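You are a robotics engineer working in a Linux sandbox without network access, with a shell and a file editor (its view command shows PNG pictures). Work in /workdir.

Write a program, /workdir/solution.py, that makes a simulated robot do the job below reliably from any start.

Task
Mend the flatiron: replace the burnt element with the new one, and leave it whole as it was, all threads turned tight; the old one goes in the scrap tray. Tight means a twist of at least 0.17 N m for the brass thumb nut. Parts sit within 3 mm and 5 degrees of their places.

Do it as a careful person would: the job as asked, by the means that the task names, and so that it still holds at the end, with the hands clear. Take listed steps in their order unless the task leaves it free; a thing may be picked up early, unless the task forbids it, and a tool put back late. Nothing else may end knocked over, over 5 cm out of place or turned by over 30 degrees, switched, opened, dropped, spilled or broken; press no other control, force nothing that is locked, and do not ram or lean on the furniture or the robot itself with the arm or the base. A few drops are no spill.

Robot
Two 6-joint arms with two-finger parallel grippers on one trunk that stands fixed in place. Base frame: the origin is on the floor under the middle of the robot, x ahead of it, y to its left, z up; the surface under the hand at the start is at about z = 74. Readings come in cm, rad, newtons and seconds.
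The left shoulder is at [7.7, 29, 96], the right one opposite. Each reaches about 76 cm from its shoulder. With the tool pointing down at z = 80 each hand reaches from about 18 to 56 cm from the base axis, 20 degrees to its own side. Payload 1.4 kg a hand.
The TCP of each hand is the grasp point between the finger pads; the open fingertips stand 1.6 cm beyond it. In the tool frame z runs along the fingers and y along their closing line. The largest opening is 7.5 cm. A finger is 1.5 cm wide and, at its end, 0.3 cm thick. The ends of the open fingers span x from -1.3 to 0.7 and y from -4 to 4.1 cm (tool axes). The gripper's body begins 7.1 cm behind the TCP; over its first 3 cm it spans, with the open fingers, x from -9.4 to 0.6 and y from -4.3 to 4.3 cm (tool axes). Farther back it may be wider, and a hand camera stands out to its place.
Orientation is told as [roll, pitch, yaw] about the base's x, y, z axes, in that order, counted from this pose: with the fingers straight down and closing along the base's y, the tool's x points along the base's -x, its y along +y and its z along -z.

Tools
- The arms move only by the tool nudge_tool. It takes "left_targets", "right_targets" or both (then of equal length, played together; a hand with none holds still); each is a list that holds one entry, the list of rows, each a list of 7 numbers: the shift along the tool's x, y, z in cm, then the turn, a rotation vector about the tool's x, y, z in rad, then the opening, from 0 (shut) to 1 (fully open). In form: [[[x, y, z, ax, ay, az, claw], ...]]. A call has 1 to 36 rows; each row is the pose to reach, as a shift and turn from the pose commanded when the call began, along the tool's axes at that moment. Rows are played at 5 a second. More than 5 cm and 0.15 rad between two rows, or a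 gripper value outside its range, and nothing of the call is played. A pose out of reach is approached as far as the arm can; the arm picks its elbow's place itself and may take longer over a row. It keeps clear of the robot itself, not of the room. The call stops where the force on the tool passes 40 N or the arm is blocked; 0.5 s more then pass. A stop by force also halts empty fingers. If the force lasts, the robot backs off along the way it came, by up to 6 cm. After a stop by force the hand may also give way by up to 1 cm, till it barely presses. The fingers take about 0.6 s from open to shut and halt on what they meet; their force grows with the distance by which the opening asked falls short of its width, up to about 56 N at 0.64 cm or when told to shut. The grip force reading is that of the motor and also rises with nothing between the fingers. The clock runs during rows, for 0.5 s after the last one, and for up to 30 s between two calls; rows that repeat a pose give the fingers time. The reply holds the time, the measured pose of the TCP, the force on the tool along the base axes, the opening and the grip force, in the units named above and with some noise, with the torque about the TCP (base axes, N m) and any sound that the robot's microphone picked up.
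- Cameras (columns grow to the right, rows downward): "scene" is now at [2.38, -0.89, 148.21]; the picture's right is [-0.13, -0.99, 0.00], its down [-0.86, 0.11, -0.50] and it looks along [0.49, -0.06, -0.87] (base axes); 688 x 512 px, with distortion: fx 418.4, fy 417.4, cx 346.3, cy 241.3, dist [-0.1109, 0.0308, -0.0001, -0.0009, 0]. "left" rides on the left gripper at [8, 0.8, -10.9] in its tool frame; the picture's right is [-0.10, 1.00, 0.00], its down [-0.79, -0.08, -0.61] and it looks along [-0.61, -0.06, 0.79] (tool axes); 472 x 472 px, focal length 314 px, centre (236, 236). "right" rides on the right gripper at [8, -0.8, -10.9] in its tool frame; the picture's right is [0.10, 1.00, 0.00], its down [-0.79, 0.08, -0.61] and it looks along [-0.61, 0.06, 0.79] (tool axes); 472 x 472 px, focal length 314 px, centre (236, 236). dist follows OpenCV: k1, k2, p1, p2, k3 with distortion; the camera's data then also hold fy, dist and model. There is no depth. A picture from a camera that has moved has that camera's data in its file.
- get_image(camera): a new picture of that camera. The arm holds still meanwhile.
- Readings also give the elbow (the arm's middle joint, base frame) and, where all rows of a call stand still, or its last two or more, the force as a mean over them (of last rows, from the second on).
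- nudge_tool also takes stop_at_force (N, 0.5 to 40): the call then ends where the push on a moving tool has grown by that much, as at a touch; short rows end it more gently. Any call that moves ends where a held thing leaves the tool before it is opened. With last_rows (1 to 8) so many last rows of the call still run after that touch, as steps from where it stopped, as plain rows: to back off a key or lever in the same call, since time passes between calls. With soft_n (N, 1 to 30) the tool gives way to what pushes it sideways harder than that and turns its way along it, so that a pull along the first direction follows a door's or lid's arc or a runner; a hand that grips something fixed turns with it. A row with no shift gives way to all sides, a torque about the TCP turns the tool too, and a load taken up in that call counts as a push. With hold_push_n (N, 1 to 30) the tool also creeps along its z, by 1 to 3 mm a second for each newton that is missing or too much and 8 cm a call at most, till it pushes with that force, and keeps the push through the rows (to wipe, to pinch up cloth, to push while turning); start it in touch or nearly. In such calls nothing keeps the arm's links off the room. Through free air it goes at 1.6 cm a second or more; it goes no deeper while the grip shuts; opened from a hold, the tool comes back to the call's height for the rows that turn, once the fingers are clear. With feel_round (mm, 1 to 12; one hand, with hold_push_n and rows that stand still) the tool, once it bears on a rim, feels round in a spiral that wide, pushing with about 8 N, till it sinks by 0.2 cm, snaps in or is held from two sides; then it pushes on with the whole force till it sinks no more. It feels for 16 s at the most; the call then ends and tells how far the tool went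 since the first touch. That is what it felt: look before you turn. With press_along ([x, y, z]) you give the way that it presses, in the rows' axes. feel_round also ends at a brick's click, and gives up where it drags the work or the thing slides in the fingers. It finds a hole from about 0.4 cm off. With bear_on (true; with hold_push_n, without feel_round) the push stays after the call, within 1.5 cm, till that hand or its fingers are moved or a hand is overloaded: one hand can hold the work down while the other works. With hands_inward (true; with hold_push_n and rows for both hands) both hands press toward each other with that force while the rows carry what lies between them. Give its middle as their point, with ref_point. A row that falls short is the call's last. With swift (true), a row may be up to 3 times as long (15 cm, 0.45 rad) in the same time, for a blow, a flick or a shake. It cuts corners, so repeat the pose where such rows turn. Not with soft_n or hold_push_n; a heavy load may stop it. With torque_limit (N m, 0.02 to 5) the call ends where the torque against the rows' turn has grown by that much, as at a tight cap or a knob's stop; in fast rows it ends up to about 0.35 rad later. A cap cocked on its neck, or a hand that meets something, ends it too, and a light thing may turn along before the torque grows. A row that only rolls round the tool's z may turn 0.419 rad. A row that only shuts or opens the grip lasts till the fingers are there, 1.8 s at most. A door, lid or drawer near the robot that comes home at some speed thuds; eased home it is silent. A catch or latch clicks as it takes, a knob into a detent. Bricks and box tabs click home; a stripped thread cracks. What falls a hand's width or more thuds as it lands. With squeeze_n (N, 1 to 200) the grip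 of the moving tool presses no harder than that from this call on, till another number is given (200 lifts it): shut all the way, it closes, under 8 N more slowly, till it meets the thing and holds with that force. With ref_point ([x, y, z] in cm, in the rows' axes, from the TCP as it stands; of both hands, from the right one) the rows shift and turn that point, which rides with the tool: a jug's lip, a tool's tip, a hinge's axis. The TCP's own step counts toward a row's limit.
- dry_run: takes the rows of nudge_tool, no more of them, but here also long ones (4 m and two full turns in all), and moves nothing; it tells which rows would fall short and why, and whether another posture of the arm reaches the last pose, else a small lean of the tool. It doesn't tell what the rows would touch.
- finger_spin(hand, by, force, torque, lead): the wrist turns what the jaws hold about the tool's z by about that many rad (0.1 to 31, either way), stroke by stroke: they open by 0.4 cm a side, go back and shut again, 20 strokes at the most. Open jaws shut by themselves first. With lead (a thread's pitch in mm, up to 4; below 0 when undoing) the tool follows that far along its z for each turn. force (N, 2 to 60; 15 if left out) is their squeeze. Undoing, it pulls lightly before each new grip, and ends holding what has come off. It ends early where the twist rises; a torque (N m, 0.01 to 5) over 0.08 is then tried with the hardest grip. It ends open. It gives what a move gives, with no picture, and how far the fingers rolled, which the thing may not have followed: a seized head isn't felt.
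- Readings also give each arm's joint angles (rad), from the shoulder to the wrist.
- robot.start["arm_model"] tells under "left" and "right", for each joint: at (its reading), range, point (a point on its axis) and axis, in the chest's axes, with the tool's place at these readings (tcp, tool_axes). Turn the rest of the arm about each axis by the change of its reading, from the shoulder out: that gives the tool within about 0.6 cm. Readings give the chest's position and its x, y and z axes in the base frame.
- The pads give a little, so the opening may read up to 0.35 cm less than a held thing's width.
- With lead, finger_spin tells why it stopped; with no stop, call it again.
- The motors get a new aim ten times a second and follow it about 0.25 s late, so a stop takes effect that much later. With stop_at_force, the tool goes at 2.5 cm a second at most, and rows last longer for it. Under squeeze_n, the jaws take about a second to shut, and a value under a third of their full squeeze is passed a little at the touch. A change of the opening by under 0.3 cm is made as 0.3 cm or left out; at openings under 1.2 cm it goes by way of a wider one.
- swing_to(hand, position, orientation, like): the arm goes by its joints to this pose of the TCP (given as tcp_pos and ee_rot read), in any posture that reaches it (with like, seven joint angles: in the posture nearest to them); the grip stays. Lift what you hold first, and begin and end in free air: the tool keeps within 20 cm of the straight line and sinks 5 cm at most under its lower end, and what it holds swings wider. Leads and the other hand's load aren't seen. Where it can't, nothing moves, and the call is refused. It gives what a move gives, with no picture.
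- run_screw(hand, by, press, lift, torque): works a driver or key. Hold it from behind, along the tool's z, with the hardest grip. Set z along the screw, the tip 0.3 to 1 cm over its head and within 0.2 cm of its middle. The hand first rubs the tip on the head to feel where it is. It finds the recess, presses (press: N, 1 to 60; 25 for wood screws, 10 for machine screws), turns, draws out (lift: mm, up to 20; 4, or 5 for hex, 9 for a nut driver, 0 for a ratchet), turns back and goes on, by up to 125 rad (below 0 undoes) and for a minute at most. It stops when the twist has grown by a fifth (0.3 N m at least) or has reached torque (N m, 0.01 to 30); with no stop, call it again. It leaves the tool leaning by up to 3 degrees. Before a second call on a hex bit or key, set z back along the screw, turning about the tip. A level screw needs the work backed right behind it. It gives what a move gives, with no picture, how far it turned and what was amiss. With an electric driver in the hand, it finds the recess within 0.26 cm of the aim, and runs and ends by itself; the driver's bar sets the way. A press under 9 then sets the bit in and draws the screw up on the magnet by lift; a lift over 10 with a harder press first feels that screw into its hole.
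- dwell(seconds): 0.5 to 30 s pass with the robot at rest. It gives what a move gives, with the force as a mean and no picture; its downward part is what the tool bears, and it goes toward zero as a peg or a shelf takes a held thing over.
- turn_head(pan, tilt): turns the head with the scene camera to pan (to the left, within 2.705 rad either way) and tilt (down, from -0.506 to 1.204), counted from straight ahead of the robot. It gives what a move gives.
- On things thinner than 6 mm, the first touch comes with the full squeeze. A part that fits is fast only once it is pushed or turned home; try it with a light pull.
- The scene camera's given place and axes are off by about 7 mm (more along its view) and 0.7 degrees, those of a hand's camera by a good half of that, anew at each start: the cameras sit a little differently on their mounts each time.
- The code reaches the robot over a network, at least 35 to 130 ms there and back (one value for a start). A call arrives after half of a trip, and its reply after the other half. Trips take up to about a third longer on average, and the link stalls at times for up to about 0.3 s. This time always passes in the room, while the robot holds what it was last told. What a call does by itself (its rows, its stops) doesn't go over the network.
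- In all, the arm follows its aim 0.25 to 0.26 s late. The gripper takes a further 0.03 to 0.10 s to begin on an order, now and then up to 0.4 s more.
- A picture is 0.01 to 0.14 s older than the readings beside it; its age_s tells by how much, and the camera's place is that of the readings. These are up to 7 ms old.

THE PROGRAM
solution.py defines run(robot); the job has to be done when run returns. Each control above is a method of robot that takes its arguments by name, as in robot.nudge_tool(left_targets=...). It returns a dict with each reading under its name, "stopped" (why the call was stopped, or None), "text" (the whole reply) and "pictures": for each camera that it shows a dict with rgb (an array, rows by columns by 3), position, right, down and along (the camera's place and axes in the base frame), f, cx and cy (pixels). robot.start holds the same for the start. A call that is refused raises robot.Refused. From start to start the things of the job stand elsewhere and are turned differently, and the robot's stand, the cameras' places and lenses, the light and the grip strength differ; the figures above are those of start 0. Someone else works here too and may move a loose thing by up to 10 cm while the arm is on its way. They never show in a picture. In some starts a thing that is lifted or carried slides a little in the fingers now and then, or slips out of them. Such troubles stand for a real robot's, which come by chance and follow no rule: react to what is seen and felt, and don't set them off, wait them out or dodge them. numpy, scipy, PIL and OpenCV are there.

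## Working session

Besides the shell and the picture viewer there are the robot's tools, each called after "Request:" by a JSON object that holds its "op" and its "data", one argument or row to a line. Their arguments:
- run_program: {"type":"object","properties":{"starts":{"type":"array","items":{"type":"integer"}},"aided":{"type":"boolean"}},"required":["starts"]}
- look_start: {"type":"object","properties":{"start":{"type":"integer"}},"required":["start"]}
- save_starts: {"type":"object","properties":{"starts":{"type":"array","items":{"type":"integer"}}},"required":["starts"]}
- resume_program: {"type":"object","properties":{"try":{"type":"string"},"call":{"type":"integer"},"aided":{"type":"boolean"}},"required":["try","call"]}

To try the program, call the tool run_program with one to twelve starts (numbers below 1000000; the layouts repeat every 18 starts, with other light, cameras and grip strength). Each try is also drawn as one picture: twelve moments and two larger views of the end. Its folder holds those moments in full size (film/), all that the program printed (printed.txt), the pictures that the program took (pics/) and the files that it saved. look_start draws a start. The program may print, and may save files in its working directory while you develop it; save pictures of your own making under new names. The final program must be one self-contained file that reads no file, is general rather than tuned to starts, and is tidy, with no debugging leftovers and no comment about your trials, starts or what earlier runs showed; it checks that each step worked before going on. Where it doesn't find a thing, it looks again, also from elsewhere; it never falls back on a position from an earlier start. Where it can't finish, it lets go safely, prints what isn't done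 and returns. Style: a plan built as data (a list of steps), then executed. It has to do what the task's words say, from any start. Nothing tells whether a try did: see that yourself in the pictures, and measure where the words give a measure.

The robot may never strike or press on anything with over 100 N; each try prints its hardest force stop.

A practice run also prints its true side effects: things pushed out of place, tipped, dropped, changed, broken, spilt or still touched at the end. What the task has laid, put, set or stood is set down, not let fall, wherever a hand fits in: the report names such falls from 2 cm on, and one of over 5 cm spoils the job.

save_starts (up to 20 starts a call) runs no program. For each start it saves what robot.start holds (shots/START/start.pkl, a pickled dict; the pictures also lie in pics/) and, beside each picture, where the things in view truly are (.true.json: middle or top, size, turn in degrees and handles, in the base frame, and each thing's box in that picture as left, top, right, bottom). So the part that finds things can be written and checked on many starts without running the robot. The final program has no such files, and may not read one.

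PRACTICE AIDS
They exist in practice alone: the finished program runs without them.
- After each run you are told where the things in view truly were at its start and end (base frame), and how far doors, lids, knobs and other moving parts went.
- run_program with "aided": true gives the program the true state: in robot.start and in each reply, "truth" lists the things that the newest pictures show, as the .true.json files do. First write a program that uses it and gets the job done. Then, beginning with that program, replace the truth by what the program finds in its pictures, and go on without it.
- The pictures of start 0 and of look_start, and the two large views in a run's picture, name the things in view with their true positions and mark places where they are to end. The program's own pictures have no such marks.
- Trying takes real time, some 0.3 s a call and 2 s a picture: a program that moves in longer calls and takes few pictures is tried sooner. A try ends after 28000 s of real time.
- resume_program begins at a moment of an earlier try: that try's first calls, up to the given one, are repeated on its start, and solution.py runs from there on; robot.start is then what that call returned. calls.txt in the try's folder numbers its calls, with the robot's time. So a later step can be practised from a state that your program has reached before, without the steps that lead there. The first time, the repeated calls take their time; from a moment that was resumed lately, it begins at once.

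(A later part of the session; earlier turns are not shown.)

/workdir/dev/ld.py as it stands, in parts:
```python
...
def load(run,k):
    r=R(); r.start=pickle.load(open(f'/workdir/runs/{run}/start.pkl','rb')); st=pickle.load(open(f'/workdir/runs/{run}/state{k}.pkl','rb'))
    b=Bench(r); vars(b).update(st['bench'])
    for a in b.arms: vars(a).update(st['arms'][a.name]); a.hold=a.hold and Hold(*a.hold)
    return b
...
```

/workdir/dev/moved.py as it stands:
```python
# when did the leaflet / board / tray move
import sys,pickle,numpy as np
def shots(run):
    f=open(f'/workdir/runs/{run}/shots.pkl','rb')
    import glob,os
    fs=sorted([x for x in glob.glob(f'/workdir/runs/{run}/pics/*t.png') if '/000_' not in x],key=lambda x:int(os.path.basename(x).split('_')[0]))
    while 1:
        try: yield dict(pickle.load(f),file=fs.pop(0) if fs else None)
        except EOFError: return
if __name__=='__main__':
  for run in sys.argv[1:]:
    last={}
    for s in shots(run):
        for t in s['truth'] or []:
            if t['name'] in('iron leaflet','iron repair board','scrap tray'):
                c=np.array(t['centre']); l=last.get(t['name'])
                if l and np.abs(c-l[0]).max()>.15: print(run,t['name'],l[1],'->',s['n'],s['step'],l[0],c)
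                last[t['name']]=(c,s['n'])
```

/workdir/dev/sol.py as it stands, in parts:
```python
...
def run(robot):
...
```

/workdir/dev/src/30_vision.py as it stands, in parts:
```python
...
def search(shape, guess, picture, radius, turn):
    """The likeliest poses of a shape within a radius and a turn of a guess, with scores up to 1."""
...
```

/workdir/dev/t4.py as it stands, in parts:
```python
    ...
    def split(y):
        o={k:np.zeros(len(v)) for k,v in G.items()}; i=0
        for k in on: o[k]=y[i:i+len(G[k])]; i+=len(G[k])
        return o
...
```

Request:
{"op": "run_program", "data": {
  "starts": [108,109,110,111,112,113,114,115,116,117]
}}

```text
start 108: the program ran to its end; ended at 1098 s after 875 calls; force stops 0; side effects: none; picture: runs/024_start108/film.png
truly, at the start (base frame, cm): soleplate middle [40.8, -5.1, 80.9], turned -92.0 degrees; new element middle [43.9, -39.2, 76.6], turned -91.0 degrees; chrome cover middle [40.8, -5.1, 78.0], turned -92.0 degrees; red heat knob middle [40.8, -4.1, 80.9], turned -92.0 degrees; black iron handle middle [40.8, -3.9, 82.9], turned -92.0 degrees; brass thumb nut middle [40.9, 0.6, 86.3], turned -92.0 degrees; brass thumb nut middle [40.7, -8.8, 86.3], turned -92.0 degrees; scrap top [43.5, 20.1, 75.3], turned -91.0 degrees; iron repair board middle [34.2, -8.8, 74.8], turned -91.0 degrees; scrap tray middle [43.5, 20.1, 76.3], turned -91.0 degrees; iron leaflet middle [59.9, -9.1, 87.3], turned -91.0 degrees
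truly, at the end (base frame, cm): soleplate middle [40.6, -4.8, 80.9], turned -91.0 degrees; chrome cover middle [40.6, -4.8, 78.0], turned -92.0 degrees; red heat knob middle [40.5, -3.9, 80.9], turned -92.0 degrees; black iron handle middle [40.6, -3.7, 82.9], turned -92.0 degrees; brass thumb nut middle [40.7, 0.8, 86.3], turned -53.0 degrees; brass thumb nut middle [40.5, -8.6, 86.3], turned -33.0 degrees; burnt element middle [43.7, 20.1, 76.2], turned -92.0 degrees; scrap top [43.5, 20.1, 75.3], turned -91.0 degrees; scrap tray middle [43.5, 20.1, 76.3], turned -91.0 degrees; iron repair board middle [34.2, -8.8, 74.8], turned -91.0 degrees
The iron is mended.

start 109: the program ran to its end; ended at 1217 s after 933 calls; force stops 0; side effects: none; picture: runs/024_start109/film.png
truly, at the start (base frame, cm): soleplate middle [35.2, -12.1, 80.9], turned -50.0 degrees; new element middle [51.2, -46.2, 76.6], turned -87.0 degrees; chrome cover middle [35.2, -12.1, 78.0], turned -50.0 degrees; red heat knob middle [34.6, -11.4, 80.9], turned -50.0 degrees; black iron handle middle [34.4, -11.2, 82.9], turned -50.0 degrees; brass thumb nut middle [31.5, -7.8, 86.3], turned -50.0 degrees; brass thumb nut middle [37.6, -15.0, 86.3], turned -50.0 degrees; scrap top [46.9, 12.9, 75.3], turned -87.0 degrees; iron repair board middle [39.5, -16.5, 74.8], turned -87.0 degrees; scrap tray middle [46.9, 12.9, 76.3], turned -87.0 degrees; iron leaflet middle [65.2, -15.1, 87.3], turned -87.0 degrees
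truly, at the end (base frame, cm): soleplate middle [35.0, -12.0, 80.9], turned -50.0 degrees; chrome cover middle [34.9, -11.9, 78.0], turned -50.0 degrees; red heat knob middle [34.3, -11.3, 80.9], turned -50.0 degrees; black iron handle middle [34.2, -11.1, 82.9], turned -50.0 degrees; brass thumb nut middle [31.4, -7.7, 86.3], turned -59.0 degrees; brass thumb nut middle [37.4, -14.9, 86.3], turned -28.0 degrees; burnt element middle [46.9, 12.8, 76.2], turned -87.0 degrees; scrap top [47.0, 12.9, 75.3], turned -87.0 degrees; iron repair board middle [39.5, -16.5, 74.8], turned -87.0 degrees; scrap tray middle [47.0, 12.9, 76.3], turned -87.0 degrees
Couldn't put on the handle: the fingers missed the handle.
Couldn't inspect the iron: the handle doesn't sit right.
The iron is mended.

start 110: the program ran to its end; ended at 1384 s after 991 calls; force stops 0; side effects: none; picture: runs/024_start110/film.png
truly, at the start (base frame, cm): soleplate middle [38.6, -1.7, 80.9], turned -89.0 degrees; new element middle [44.7, -38.4, 76.6], turned -89.0 degrees; chrome cover middle [38.6, -1.7, 78.0], turned -89.0 degrees; red heat knob middle [38.5, -0.8, 80.9], turned -89.0 degrees; black iron handle middle [38.5, -0.5, 82.9], turned -89.0 degrees; brass thumb nut middle [38.5, 3.9, 86.3], turned -89.0 degrees; brass thumb nut middle [38.6, -5.5, 86.3], turned -89.0 degrees; scrap top [42.3, 20.9, 75.3], turned -89.0 degrees; iron repair board middle [34.0, -8.3, 74.8], turned -89.0 degrees; scrap tray middle [42.3, 20.9, 76.3], turned -89.0 degrees; iron leaflet middle [59.7, -7.7, 87.3], turned -89.0 degrees
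truly, at the end (base frame, cm): soleplate middle [38.2, -1.9, 80.9], turned -90.0 degrees; pressure plate middle [32.9, -19.6, 75.7], turned -146.0 degrees; chrome cover middle [38.2, -1.8, 78.0], turned -89.0 degrees; red heat knob middle [38.6, -1.0, 80.9], turned -90.0 degrees; black iron handle middle [38.2, -0.8, 82.9], turned -89.0 degrees; brass thumb nut middle [38.2, 3.7, 86.3], turned -37.0 degrees; brass thumb nut middle [38.2, -5.7, 86.3], turned -17.0 degrees; burnt element middle [42.6, 20.9, 76.2], turned -89.0 degrees; scrap top [42.3, 20.9, 75.3], turned -89.0 degrees; scrap tray middle [42.3, 20.9, 76.3], turned -89.0 degrees; iron repair board middle [34.0, -8.3, 74.8], turned -89.0 degrees
Couldn't put on the plate: the plate has slipped.
Couldn't put on the cover: the cover doesn't come to rest in its place.
Couldn't put on the handle: the handle has been moved.
The iron is mended.

start 111: the program ran to its end; ended at 1109 s after 896 calls; force stops 0; side effects: none; picture: runs/024_start111/film.png
truly, at the start (base frame, cm): soleplate middle [41.1, -1.8, 80.9], turned -86.0 degrees; new element middle [55.9, -37.3, 76.6], turned -87.0 degrees; chrome cover middle [41.1, -1.8, 78.0], turned -86.0 degrees; red heat knob middle [41.0, -0.8, 80.9], turned -86.0 degrees; black iron handle middle [41.0, -0.6, 82.9], turned -86.0 degrees; brass thumb nut middle [40.7, 3.8, 86.3], turned -86.0 degrees; brass thumb nut middle [41.3, -5.5, 86.3], turned -86.0 degrees; scrap top [51.9, 21.9, 75.3], turned -87.0 degrees; iron repair board middle [44.3, -7.5, 74.8], turned -87.0 degrees; scrap tray middle [51.9, 21.9, 76.3], turned -87.0 degrees
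truly, at the end (base frame, cm): soleplate middle [40.9, -1.4, 80.9], turned -86.0 degrees; chrome cover middle [41.0, -1.4, 78.0], turned -86.0 degrees; red heat knob middle [40.8, -0.4, 80.9], turned -86.0 degrees; black iron handle middle [40.9, -0.3, 82.9], turned -86.0 degrees; brass thumb nut middle [40.5, 4.2, 86.3], turned -66.0 degrees; brass thumb nut middle [41.2, -5.2, 86.3], turned -47.0 degrees; burnt element middle [52.3, 21.7, 76.2], turned -87.0 degrees; scrap top [51.9, 21.9, 75.3], turned -87.0 degrees; scrap tray middle [51.9, 21.9, 76.3], turned -87.0 degrees
The iron is mended.

start 112: the program ran to its end; ended at 1177 s after 942 calls; force stops 0; side effects: none; picture: runs/024_start112/film.png
truly, at the start (base frame, cm): soleplate middle [43.9, -1.7, 80.9], turned -73.0 degrees; new element middle [49.1, -36.6, 76.6], turned -88.0 degrees; chrome cover middle [43.9, -1.7, 78.0], turned -73.0 degrees; red heat knob middle [43.6, -0.8, 80.9], turned -73.0 degrees; black iron handle middle [43.5, -0.6, 82.9], turned -73.0 degrees; brass thumb nut middle [42.2, 3.6, 86.3], turned -73.0 degrees; brass thumb nut middle [45.0, -5.3, 86.3], turned -73.0 degrees; scrap top [45.8, 22.6, 75.3], turned -88.0 degrees; iron repair board middle [37.9, -6.8, 74.8], turned -88.0 degrees; scrap tray middle [45.8, 22.6, 76.3], turned -88.0 degrees; iron leaflet middle [63.6, -5.8, 87.3], turned -88.0 degrees
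truly, at the end (base frame, cm): soleplate middle [44.0, -1.8, 80.9], turned -72.0 degrees; chrome cover middle [44.0, -1.7, 78.0], turned -72.0 degrees; red heat knob middle [43.8, -0.8, 80.9], turned -72.0 degrees; black iron handle middle [43.6, -0.6, 82.9], turned -72.0 degrees; brass thumb nut middle [42.2, 3.6, 86.3], turned -106.0 degrees; brass thumb nut middle [45.1, -5.4, 86.3], turned -108.0 degrees; burnt element middle [45.7, 22.5, 76.2], turned -88.0 degrees; scrap top [45.8, 22.6, 75.3], turned -88.0 degrees; scrap tray middle [45.8, 22.6, 76.3], turned -88.0 degrees; iron repair board middle [37.9, -6.8, 74.8], turned -88.0 degrees
The iron is mended.

start 113: the program ran to its end; ended at 1370 s after 1065 calls; force stops 0; side effects: none; picture: runs/024_start113/film.png
truly, at the start (base frame, cm): soleplate middle [42.3, -11.0, 80.9], turned -93.0 degrees; new element middle [57.0, -47.4, 76.6], turned -93.0 degrees; chrome cover middle [42.3, -11.0, 78.0], turned -93.0 degrees; red heat knob middle [42.4, -10.1, 80.9], turned -93.0 degrees; black iron handle middle [42.4, -9.8, 82.9], turned -93.0 degrees; brass thumb nut middle [42.6, -5.4, 86.3], turned -93.0 degrees; brass thumb nut middle [42.1, -14.8, 86.3], turned -93.0 degrees; scrap top [59.0, 11.9, 75.3], turned -93.0 degrees; iron repair board middle [48.5, -16.7, 74.8], turned -93.0 degrees; scrap tray middle [59.0, 11.9, 76.3], turned -93.0 degrees
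truly, at the end (base frame, cm): soleplate middle [42.2, -10.9, 80.9], turned -94.0 degrees; chrome cover middle [42.2, -10.9, 78.0], turned -93.0 degrees; red heat knob middle [42.4, -9.9, 80.9], turned -94.0 degrees; black iron handle middle [42.3, -9.7, 82.9], turned -93.0 degrees; brass thumb nut middle [42.5, -5.2, 86.3], turned -95.0 degrees; brass thumb nut middle [41.9, -14.6, 86.3], turned -80.0 degrees; burnt element middle [59.8, 11.4, 76.2], turned -93.0 degrees; scrap top [59.0, 11.9, 75.3], turned -93.0 degrees; iron repair board middle [48.5, -16.6, 74.8], turned -93.0 degrees
Couldn't take off the handle: the handle doesn't come to rest in its place.
Couldn't take off the handle: the handle doesn't come to rest in its place.
The iron is mended.

start 114: the program ran to its end; ended at 1235 s after 930 calls; force stops 0; side effects: none; picture: runs/024_start114/film.png
truly, at the start (base frame, cm): soleplate middle [42.1, -13.1, 80.9], turned -45.0 degrees; new element middle [54.9, -47.5, 76.6], turned -88.0 degrees; chrome cover middle [42.1, -13.1, 78.0], turned -45.0 degrees; red heat knob middle [41.5, -12.4, 80.9], turned -45.0 degrees; black iron handle middle [41.3, -12.2, 82.9], turned -45.0 degrees; brass thumb nut middle [38.1, -9.1, 86.3], turned -45.0 degrees; brass thumb nut middle [44.8, -15.7, 86.3], turned -45.0 degrees; scrap top [51.6, 11.7, 75.3], turned -88.0 degrees; iron repair board middle [43.7, -17.6, 74.8], turned -88.0 degrees; scrap tray middle [51.6, 11.7, 76.3], turned -88.0 degrees; iron leaflet middle [69.4, -16.6, 87.3], turned -88.0 degrees
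truly, at the end (base frame, cm): soleplate middle [41.9, -13.1, 80.9], turned -45.0 degrees; chrome cover middle [41.9, -13.0, 78.0], turned -45.0 degrees; red heat knob middle [41.2, -12.6, 80.9], turned -45.0 degrees; black iron handle middle [41.1, -12.3, 82.9], turned -44.0 degrees; brass thumb nut middle [37.9, -9.2, 86.3], turned -51.0 degrees; brass thumb nut middle [44.6, -15.8, 86.3], turned -37.0 degrees; burnt element middle [51.5, 12.9, 76.2], turned -88.0 degrees; scrap top [51.5, 12.0, 75.3], turned -88.0 degrees; iron repair board middle [43.7, -17.6, 74.8], turned -88.0 degrees; scrap tray middle [51.5, 12.0, 76.3], turned -88.0 degrees
Couldn't put on the cover: the right arm was stopped: stopped in row 3 (right hand): the held thing left the tool; the commanded pose is now the measured one.
The iron is mended.

start 115: the program ran to its end; ended at 1211 s after 925 calls; force stops 0; side effects: none; picture: runs/024_start115/film.png
truly, at the start (base frame, cm): soleplate middle [49.0, -13.1, 80.9], turned -85.0 degrees; new element middle [58.3, -47.9, 76.6], turned -90.0 degrees; chrome cover middle [49.0, -13.1, 78.0], turned -85.0 degrees; red heat knob middle [49.0, -12.1, 80.9], turned -85.0 degrees; black iron handle middle [48.9, -11.9, 82.9], turned -85.0 degrees; brass thumb nut middle [48.5, -7.5, 86.3], turned -85.0 degrees; brass thumb nut middle [49.4, -16.8, 86.3], turned -85.0 degrees; scrap top [57.2, 11.4, 75.3], turned -90.0 degrees; iron repair board middle [48.3, -17.6, 74.8], turned -90.0 degrees; scrap tray middle [57.2, 11.4, 76.3], turned -90.0 degrees
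truly, at the end (base frame, cm): soleplate middle [49.1, -13.2, 80.9], turned -85.0 degrees; chrome cover middle [49.2, -13.1, 78.0], turned -85.0 degrees; red heat knob middle [49.0, -12.3, 80.9], turned -85.0 degrees; black iron handle middle [49.0, -12.0, 82.9], turned -84.0 degrees; brass thumb nut middle [48.6, -7.6, 86.3], turned -88.0 degrees; brass thumb nut middle [49.5, -16.9, 86.3], turned -73.0 degrees; burnt element middle [57.4, 11.2, 76.2], turned -90.0 degrees; scrap top [57.2, 11.4, 75.3], turned -90.0 degrees; iron repair board middle [48.2, -17.6, 74.8], turned -90.0 degrees
The iron is mended.

start 116: the program ran to its end; ended at 1181 s after 890 calls; force stops 0; side effects: none; picture: runs/024_start116/film.png
truly, at the start (base frame, cm): soleplate middle [45.9, 2.4, 80.9], turned -98.0 degrees; new element middle [47.0, -32.7, 76.6], turned -94.0 degrees; chrome cover middle [45.9, 2.4, 78.0], turned -98.0 degrees; red heat knob middle [46.1, 3.4, 80.9], turned -98.0 degrees; black iron handle middle [46.1, 3.6, 82.9], turned -98.0 degrees; brass thumb nut middle [46.7, 8.0, 86.3], turned -98.0 degrees; brass thumb nut middle [45.4, -1.3, 86.3], turned -98.0 degrees; scrap top [50.6, 26.5, 75.3], turned -94.0 degrees; iron repair board middle [39.3, -1.8, 74.8], turned -94.0 degrees; scrap tray middle [50.6, 26.5, 76.3], turned -94.0 degrees; iron leaflet middle [65.0, -3.7, 87.3], turned -94.0 degrees
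truly, at the end (base frame, cm): soleplate middle [45.9, 2.4, 80.9], turned -99.0 degrees; chrome cover middle [45.9, 2.4, 78.0], turned -99.0 degrees; red heat knob middle [46.1, 3.4, 80.9], turned -98.0 degrees; black iron handle middle [46.1, 3.5, 82.9], turned -98.0 degrees; brass thumb nut middle [46.7, 7.9, 86.3], turned -105.0 degrees; brass thumb nut middle [45.3, -1.4, 86.3], turned -74.0 degrees; burnt element middle [51.0, 26.6, 76.2], turned -94.0 degrees; scrap top [50.6, 26.4, 75.3], turned -94.0 degrees; scrap tray middle [50.6, 26.4, 76.3], turned -94.0 degrees
The iron is mended.

start 117: the program ran to its end; ended at 1145 s after 921 calls; force stops 0; side effects: none; picture: runs/024_start117/film.png
truly, at the start (base frame, cm): soleplate middle [40.5, -9.9, 80.9], turned -89.0 degrees; new element middle [46.7, -46.4, 76.6], turned -87.0 degrees; chrome cover middle [40.5, -9.9, 78.0], turned -89.0 degrees; red heat knob middle [40.5, -9.0, 80.9], turned -89.0 degrees; black iron handle middle [40.5, -8.7, 82.9], turned -89.0 degrees; brass thumb nut middle [40.4, -4.3, 86.3], turned -89.0 degrees; brass thumb nut middle [40.6, -13.7, 86.3], turned -89.0 degrees; scrap top [42.7, 12.8, 75.3], turned -87.0 degrees; iron repair board middle [35.2, -16.6, 74.8], turned -87.0 degrees; scrap tray middle [42.7, 12.8, 76.3], turned -87.0 degrees; iron leaflet middle [60.9, -15.4, 87.3], turned -87.0 degrees
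truly, at the end (base frame, cm): soleplate middle [40.4, -9.5, 80.9], turned -89.0 degrees; chrome cover middle [40.4, -9.6, 78.0], turned -89.0 degrees; red heat knob middle [40.3, -8.6, 80.9], turned -90.0 degrees; black iron handle middle [40.3, -8.4, 82.9], turned -89.0 degrees; brass thumb nut middle [40.3, -3.9, 86.3], turned -49.0 degrees; brass thumb nut middle [40.4, -13.3, 86.3], turned -22.0 degrees; burnt element middle [42.9, 12.8, 76.2], turned -87.0 degrees; scrap top [42.7, 12.8, 75.3], turned -87.0 degrees; iron repair board middle [35.2, -16.7, 74.8], turned -87.0 degrees; scrap tray middle [42.7, 12.8, 76.3], turned -87.0 degrees
The iron is mended.
```

```bash
cd /workdir; ls runs/024_start110 runs/024_start110/pics | head -20; ls runs/024_start110/pics | wc -l; sed -n 440,450p runs/024_start110/calls.txt | cut -c1-250; cat dev/ld.py
```

```text
runs/024_start110:
calls.txt
film
film.png
pics
printed.txt
solution.py

runs/024_start110/pics:
000_left.json
000_left.png
000_right.json
000_right.png
000_scene.json
000_scene.png
006_scene.json
006_scene.png
007_scene.json
007_scene.png
010_right.json
352
440 623.0 s nudge_tool
441 623.8 s nudge_tool
442 623.9 s get_image
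443 626.8 s nudge_tool
444 627.6 s nudge_tool
445 627.7 s get_image
446 628.7 s nudge_tool
447 629.9 s nudge_tool
448 631.1 s nudge_tool
449 632.4 s nudge_tool
450 633.6 s nudge_tool
# load a saved state into a Bench (offline)
import sys,pickle; sys.path.insert(0,'/workdir/dev')
import sol; from sol import *
np.set_printoptions(precision=2,suppress=True,linewidth=200)
class R:
    class Refused(Exception): pass
def load(run,k):
    r=R(); r.start=pickle.load(open(f'/workdir/runs/{run}/start.pkl','rb')); st=pickle.load(open(f'/workdir/runs/{run}/state{k}.pkl','rb'))
    b=Bench(r); vars(b).update(st['bench'])
    for a in b.arms: vars(a).update(st['arms'][a.name]); a.hold=a.hold and Hold(*a.hold)
    return b
import glob,json
from moved import shots
def pic(run,s):
    f=[s['file']]
    d=dict(rgb=cv2.imread(f[0])[...,::-1],f=s['f'],cx=236,cy=236,position=[0,0,0],right=[1,0,0],down=[0,1,0],along=[0,0,1])
    class A: mount=inverse(s['tool'])@s['eye']; gap=s['gap']; pose=s['tool']
    P=Arm.develop(A,d); P.raw=d['rgb']; return P
def crop(P,items,size=400,pad=1.25,gamma=.7,label='',dots=True):
    pts=[]
    for shape,T in items:
        p=apply(T,contour(shape,point(inverse(T)@P.eye))[0]); pts.append(P.project(p[P.shows(p)]))
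    a=np.vstack(pts); c=(a.min(0)+a.max(0))/2; s=size/((a.max(0)-a.min(0)).max()*pad)
    M=np.array([[-s,0,size/2+s*c[0]],[0,-s,size/2+s*c[1]]]); im=cv2.warpAffine((255*(P.raw/255)**gamma).astype(np.uint8)[...,::-1].copy(),M,(size,size),flags=cv2.INTER_CUBIC)
    for q,col in zip(pts if dots else [],[(0,255,0),(255,0,255),(255,255,0)]):
        for u in q@M[:,:2].T+M[:,2]: cv2.circle(im,tuple((u*16).astype(int)),22,col,-1,cv2.LINE_AA,4)
    cv2.putText(im,str(label),(3,14),0,.5,(0,255,255)); return im
def sheet(ims,cols,f='/workdir/view/m.png'):
    ims=ims+[ims[0]*0]*(-len(ims)%cols); cv2.imwrite(f,np.vstack([np.hstack(ims[i:i+cols]) for i in range(0,len(ims),cols)]))
def bench_of(s):
    b=Bench.__new__(Bench); b.places,b.carrier,b.seats=dict(s['places']),dict(s['carrier']),dict(s['seats']); return b
```

View /workdir/runs/024_start110/film.png

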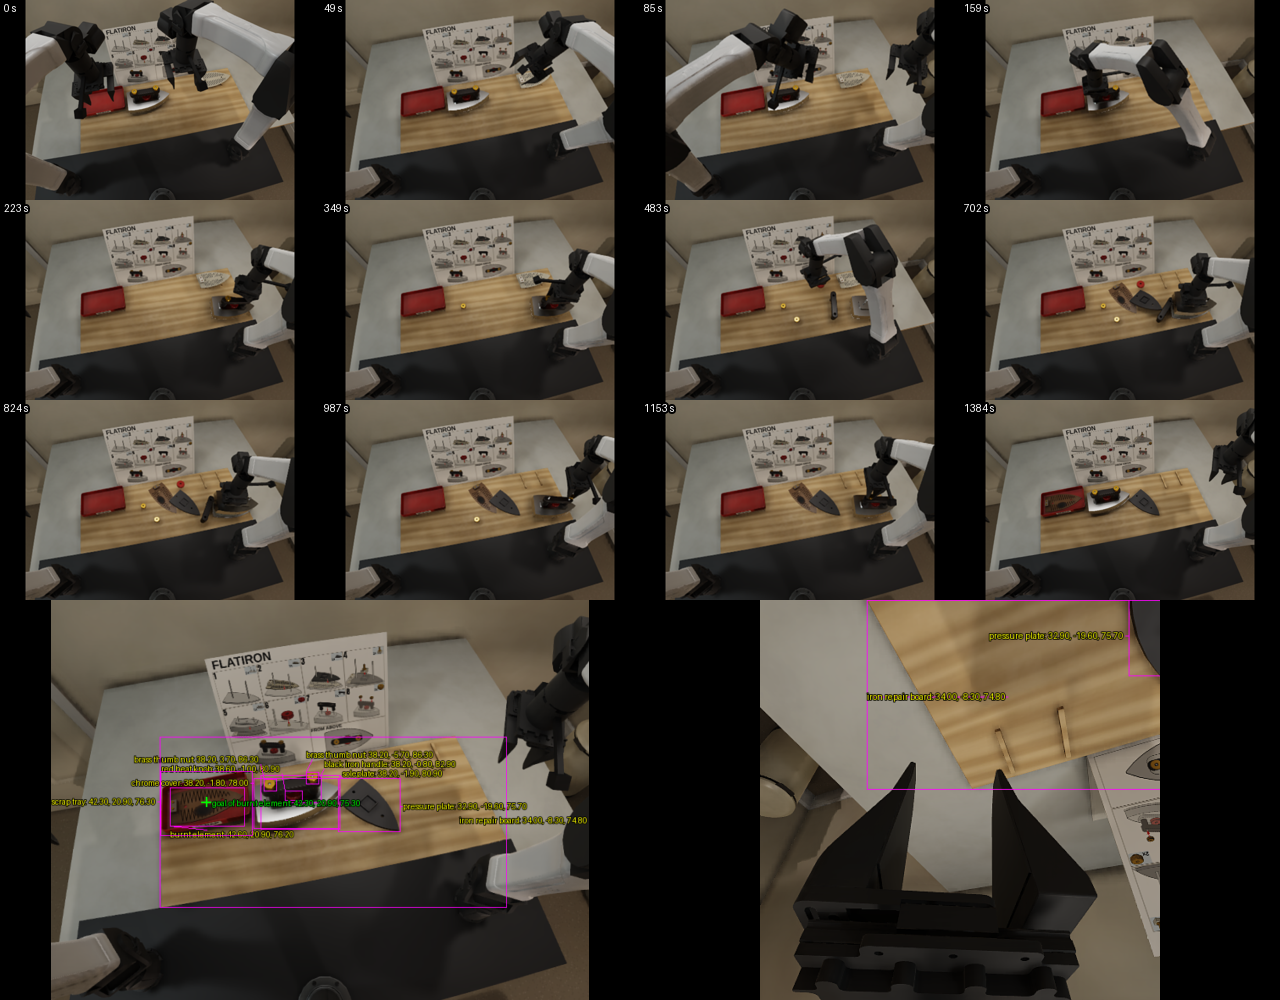

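```bash
cd /workdir; awk '$2>=615 && $2<=715' runs/024_start110/calls.txt | awk '{printf "%s:%s:%s ", $1,$2,substr($4,1,3)} END {print ""}'; ls runs/024_start110/pics/*.png | sed 's/.*\///' | awk -F_ '$1>=440 && $1<=520' | tr '\n' ' '; cat dev/mont.py | head -20; python -c "
import json;print(json.load(open('runs/024_start110/pics/010_right.json')))"
```

```text
435:615.3:nud 436:616.4:nud 437:617.6:nud 438:618.8:nud 439:620.1:nud 440:623.0:nud 441:623.8:nud 442:623.9:get 443:626.8:nud 444:627.6:nud 445:627.7:get 446:628.7:nud 447:629.9:nud 448:631.1:nud 449:632.4:nud 450:633.6:nud 451:634.9:nud 452:635.9:nud 453:637.0:nud 454:637.1:get 455:638.4:nud 456:642.1:nud 457:643.0:nud 458:644.0:nud 459:645.4:nud 460:647.0:nud 461:647.9:swi 462:648.7:swi 463:650.3:nud 464:651.1:nud 465:651.3:get 466:652.8:nud 467:653.6:nud 468:653.7:get 469:658.2:nud 470:659.1:nud 471:659.2:get 472:663.0:nud 473:663.8:nud 474:664.0:get 475:664.9:nud 476:666.2:nud 477:667.4:nud 478:668.6:nud 479:669.5:nud 480:670.5:nud 481:671.5:nud 482:671.7:get 483:676.9:nud 484:677.9:nud 485:678.1:get 486:679.2:nud 487:680.2:nud 488:681.3:nud 489:682.7:nud 490:682.9:get 491:684.2:nud 492:685.4:nud 493:686.7:nud 494:690.9:nud 495:692.0:nud 496:696.3:nud 497:697.3:nud 498:701.6:nud 499:702.6:nud 500:706.9:nud 501:707.9:nud 502:712.2:nud 503:713.2:nud 
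440_right.png 443_right.png 447_right.png 466_right.png 469_right.png 485_right.png 488_right.png 498_right.png 509_right.png 512_right.png 515_right.png 519_right.png import sys,cv2,numpy as np,glob
# usage: mont.py out cols scale files...
out,cols,sc=sys.argv[1],int(sys.argv[2]),float(sys.argv[3]); rot='-r' in sys.argv
fs=[f for f in sys.argv[4:] if f!='-r']
ims=[]
for f in fs:
    i=cv2.imread(f)
    if rot and 'scene' not in f: i=cv2.rotate(i,cv2.ROTATE_180)
    i=cv2.resize(i,None,fx=sc,fy=sc,interpolation=cv2.INTER_CUBIC if sc>1 else cv2.INTER_AREA)
    cv2.putText(i,f.split('/')[-1][:-4],(4,14),0,0.5,(0,255,255),1); ims.append(i)
H=max(i.shape[0] for i in ims);W=max(i.shape[1] for i in ims)
rows=-(-len(ims)//cols); M=np.zeros((rows*H,cols*W,3),np.uint8)
for k,i in enumerate(ims): M[k//cols*H:k//cols*H+i.shape[0],k%cols*W:k%cols*W+i.shape[1]]=i
cv2.imwrite(out,M)
{'position': [41.93, -24.85, 110.99], 'right': [-0.9775, 0.1081, -0.1813], 'down': [-0.062, 0.6742, 0.7359], 'along': [0.2019, 0.7306, -0.6523], 'f': 313.6, 'cx': 236.0, 'cy': 236.0, 'age_s': 0.04}
```

```bash
cd /workdir; grep -c get_image runs/024_start110/calls.txt; ls runs/024_start110/pics/*.png | wc -l; python - <<'E'
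import glob
calls=[l.split()[0] for l in open('/workdir/runs/024_start110/calls.txt') if 'get_image' in l]
pics=sorted([p for p in glob.glob('/workdir/runs/024_start110/pics/*.png') if '/000_' not in p],key=lambda p:int(p.split('/')[-1].split('_')[0]))
sel=[p for c,p in zip(calls,pics) if 440<=int(c)<=520]
print([(c,p.split('/')[-1]) for c,p in zip(calls,pics) if 440<=int(c)<=520])
import subprocess; subprocess.run(['python','dev/mont.py','view/m.png','4','0.72','-r']+sel[:12])
E
```

```text
173
176
[('442', '485_right.png'), ('445', '488_right.png'), ('454', '498_right.png'), ('465', '509_right.png'), ('468', '512_right.png'), ('471', '515_right.png'), ('474', '519_right.png'), ('482', '527_right.png'), ('485', '530_right.png'), ('490', '535_right.png'), ('516', '563_right.png')]
```

View /workdir/view/m.png

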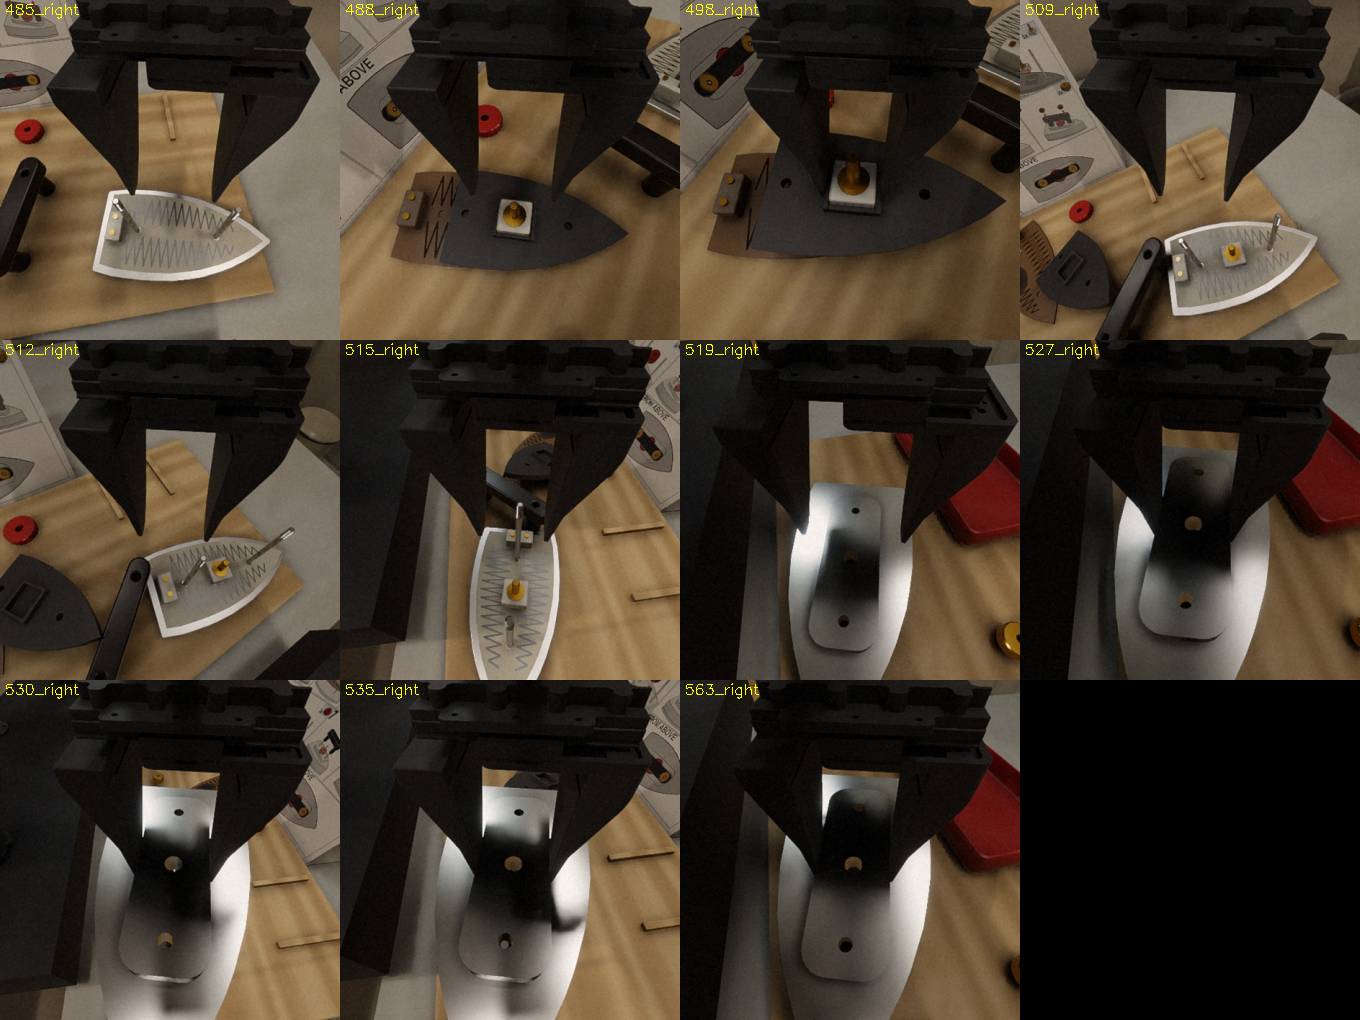

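```bash
cd /workdir; cat > dev/around.py <<'E'
# around.py RUN  -> lists recoveries ; around.py RUN from to -> montage of pictures of a clean run
import glob,sys,subprocess
run=sys.argv[1]; L=[l.split() for l in open(f'/workdir/runs/{run}/calls.txt')]
calls=[l[0] for l in L if 'get_image' in l]
pics=sorted([p for p in glob.glob(f'/workdir/runs/{run}/pics/*.png') if '/000_' not in p],key=lambda p:int(p.split('/')[-1].split('_')[0]))
if len(sys.argv)==2: print(run,[(l[0],l[1]) for l in L if 'swing_to' in l][2::2])
else:
    a,b=int(sys.argv[2]),int(sys.argv[3]); sel=[(c,p) for c,p in zip(calls,pics) if a<=int(c)<=b][:12]
    print([(c,p.split('/')[-1][:-4]) for c,p in sel]); subprocess.run(['python','/workdir/dev/mont.py','/workdir/view/m.png','4','0.6','-r']+[p for c,p in sel])
E
python dev/around.py 024_start113; python dev/around.py 024_start109; python dev/around.py 024_start114
```

```text
024_start113 [('360', '553.2')]
024_start109 [('572', '754.2'), ('925', '1204.8')]
024_start114 [('508', '699.5')]
```

```bash
cd /workdir; python dev/around.py 024_start113 275 375
```

```text
[('281', '316_right'), ('292', '327_right'), ('304', '340_right'), ('307', '343_right'), ('327', '365_right'), ('347', '386_right'), ('364', '404_right'), ('367', '407_right'), ('370', '410_right')]
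```

View /workdir/view/m.png

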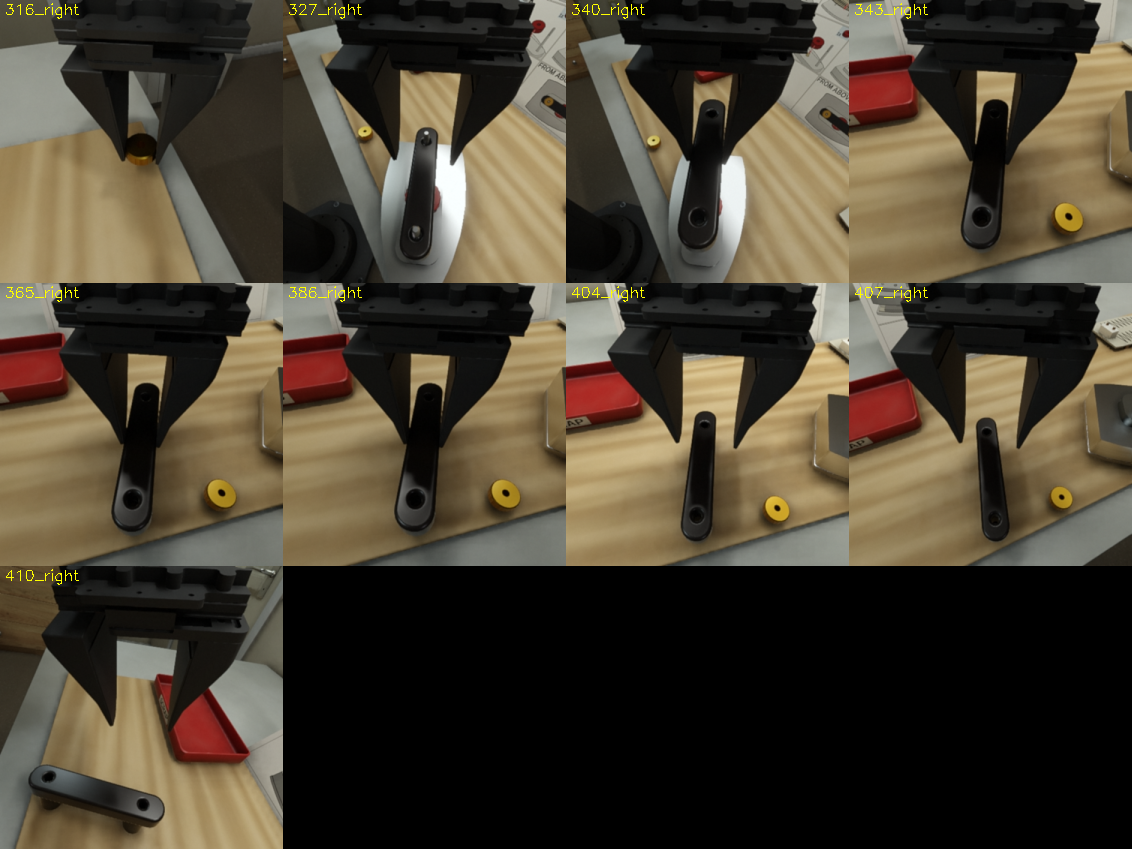

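```bash
cd /workdir; python - <<'E'
import re,glob
for f in sorted(glob.glob('runs/02[0-3]_start*/log.txt')):
    out=[];step=''
    for l in open(f):
        w=l.split()
        if len(w)>2 and w[2]=='STEP': step=l
        m=re.search(r'LOWER (.*?) \[ *(\S+) +(\S+) +(\S+) y',l)
        if m and 'put on' not in step: out.append(m.group(1)[:2]+m.group(4))
        if 'SEE soleplate' in l and 'STEP 3' in step and not any(o[0]=='t' for o in out): out.append(re.search(r't\[.*?\]',l).group(0))
    s=int(f.split('start')[1].split('/')[0]); print(s%18,s,' '.join(out[:13]))
E
```

```text
5 41 t[ 1.6 -0.2] so-0.00 fr-0.17 re-0.21 ha-0.06 kn-0.03 co0.08 pl0.02 bu-0.08 bu-0.29 so0.01
6 42 t[ 0.8 -0.2] so0.11 fr-0.15 re-0.07 ha-0.25 kn-0.14 co0.05 pl0.09 bu0.46 so0.04
8 44 t[ 1.  -0.3] so0.14 fr0.10 re-0.10 ha0.03 kn0.10 co0.05 pl0.07 bu-0.57 so0.25
10 46 t[ 0.7 -0.3] so0.18 fr0.01 re0.10 ha-0.03 kn0.05 co0.08 pl0.23 bu1.55 bu-0.15 bu1.09 bu-0.11 bu0.76
11 47 t[ 0.9 -0.4] so0.14 fr0.24 re-0.02 ha0.13 kn0.03 co0.22 pl0.04 bu0.30 so0.06
12 48 t[ 1.3 -0.2] so0.32 fr0.01 re0.01 ha-0.05 kn0.10 co0.04 pl0.15 fr-0.07 bu0.43 so0.34
13 49 t[1.  0.1] so0.08 fr-0.06 re-0.20 ha-0.07 kn-0.01 co-0.05 pl0.16
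14 50 t[ 0.7 -0.2] so0.25 fr-0.11 re0.26 ha0.32 kn0.32 co0.58 pl0.34
15 51 t[ 0.8 -0.4] so0.24 fr-0.03 re0.04 ha0.15 kn0.10 co0.21 pl0.10 bu0.42 so0.26
16 52 t[ 1.2 -0. ] so0.18 fr-0.14 re-0.23 ha-0.08 kn-0.08 co0.05 pl0.06 bu0.49 so0.17
0 54 t[1.4 0.2] so-0.00 fr-0.21 re0.19 ha0.05 kn-0.07 co0.04 pl-0.08 bu0.09 bu0.35 fr-0.01 fr-0.33 fr-0.12
1 55 t[ 0.9 -0. ] so-0.07 fr-0.28 re-0.16 ha-0.12 kn-0.21 co-0.09 pl-0.11 bu0.22 so0.04
2 56 t[0.8 0. ] so0.06 fr0.04 re0.18 ha0.04 kn0.03 co0.04 pl-0.10 bu0.13 fr-0.26 fr-0.22 fr-0.05 fr-0.19
3 57 t[ 1.  -0.2] so0.05 fr-0.10 re-0.10 ha-0.05 kn0.03 co0.05 pl0.04 bu0.37 fr-0.04 fr-0.01 fr-0.35 fr-0.20
7 61 t[0.9 0.2] so-0.01 fr-0.05 re-0.18 ha-0.00 kn-0.02 co-0.19 pl-0.10 bu0.37 fr-0.10 fr-0.16 so0.19
8 62 t[ 1.  -0.2] so0.10 fr-0.10 re-0.07 ha0.00 kn-0.02 co0.06 pl0.08 bu0.11 fr-0.03 fr-0.07 fr-0.06 fr-0.46
13 67 t[ 0.8 -0.2] so0.11 fr0.08 re-0.37 ha0.03 kn0.04 co0.15 pl0.01
14 68 t[ 0.8 -0.1] so-0.05 fr-0.09 re-0.01 ha0.26 kn-0.00 co-0.06 pl-0.10 bu0.41 bu1.67 bu-0.04 bu2.02 bu0.31
15 69 t[ 0.7 -0.6] so0.46 fr0.37 re0.40 ha0.10 kn0.26 co0.17 pl0.15 bu0.24 fr0.12 so0.35
17 71 t[ 0.8 -0.3] so0.07 fr-0.07 re-0.11 ha0.01 kn0.01 co0.10 pl-0.01 bu0.33 fr-0.12 fr0.03 fr0.02 so0.03
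4 76 t[ 1.5 -0.1] so0.24 fr-0.10 re0.22 ha0.22 kn0.27 co0.14 pl0.04 bu0.13 so0.32
5 77 t[ 1.8 -0.2] so0.08 fr-0.11 re0.05 ha-0.04 kn0.08 co-0.08 pl-0.02 bu-0.11 bu0.87 bu0.23 bu0.32 so0.08
6 78 t[1.8 0.1] so0.07 fr-0.19 re0.11 ha0.15 kn0.11 co-0.06 pl-0.01 bu0.11 bu0.24 so0.18
9 81 t[0.9 0.2] so0.09 fr-0.20 re-0.23 ha0.02 kn-0.05 co-0.05 pl-0.05 bu0.28 so0.11
10 82 t[ 0.6 -0.3] so0.15 fr-0.11 re-0.09 ha-0.03 kn0.19 co-0.03 pl0.08 bu-0.16 bu0.20 so0.31
11 83 t[ 1.2 -0.3] so0.24 fr0.05 re0.21 ha0.22 kn0.13 co-0.16 pl-0.01 bu0.45 so0.11
12 84 t[1.7 0.1] so0.09 fr0.09 re-0.01 ha0.23 kn0.09 co0.24 pl0.17 bu0.10 so0.27
13 85 t[ 1.  -0.1] so0.24 fr-0.03 re0.05 ha-0.03 kn0.06 co0.06 pl0.16 bu-0.02 bu0.15 so0.31
16 88 t[ 1.1 -0.1] so0.20 fr0.02 re-0.04 ha-0.01 kn-0.02 co-0.04 pl0.33 bu0.70 so0.12
17 89 t[1.9 0.2] so0.06 fr0.17 re-0.02 ha0.09 kn0.16 co0.40 pl0.05
14 104 t[-0.4  0.2] so0.47 fr0.03 re0.21 ha0.14 kn0.36 co-0.07 pl0.17
15 105 t[ 0.5 -0.6] so0.57 fr0.37 re0.28 ha0.15 kn0.38 co0.20 pl0.34 bu0.16 so0.36
17 107 t[ 0.8 -0.3] so0.17 fr-0.06 re-0.16 ha0.02 kn-0.05 co0.13 pl-0.03
0 90 t[ 1.3 -0. ] so0.02 fr-0.13 re-0.10 ha-0.01 kn-0.05 co-0.04 pl-0.06 bu0.16 so0.09
1 91 t[0.8 0.2] so0.23
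2 92 t[ 0.6 -0. ] so0.04 fr-0.17 re-0.22 ha-0.03 kn-0.17 co0.00 pl-0.00 kn-0.03 bu0.27 so0.13
3 93 t[ 1.2 -0.1] so0.03 fr-0.33 re-0.35 ha-0.28 kn-0.03 co-0.25 pl-0.00 bu2.43 bu0.49 bu0.64 so0.19
5 95 t[ 1.6 -0.2] so0.13 fr-0.11 re-0.01 ha0.02 kn0.12 co-0.01 pl0.14
7 97 t[ 1.1 -0. ] so0.20 fr-0.09 re0.17 ha0.13 kn0.04 co0.23 pl0.29 bu0.09 bu0.51 so0.29
8 98 t[ 1.  -0.2] so-0.04 fr-0.03 re0.02 ha-0.02 kn-0.01 co-0.02 pl0.02
```

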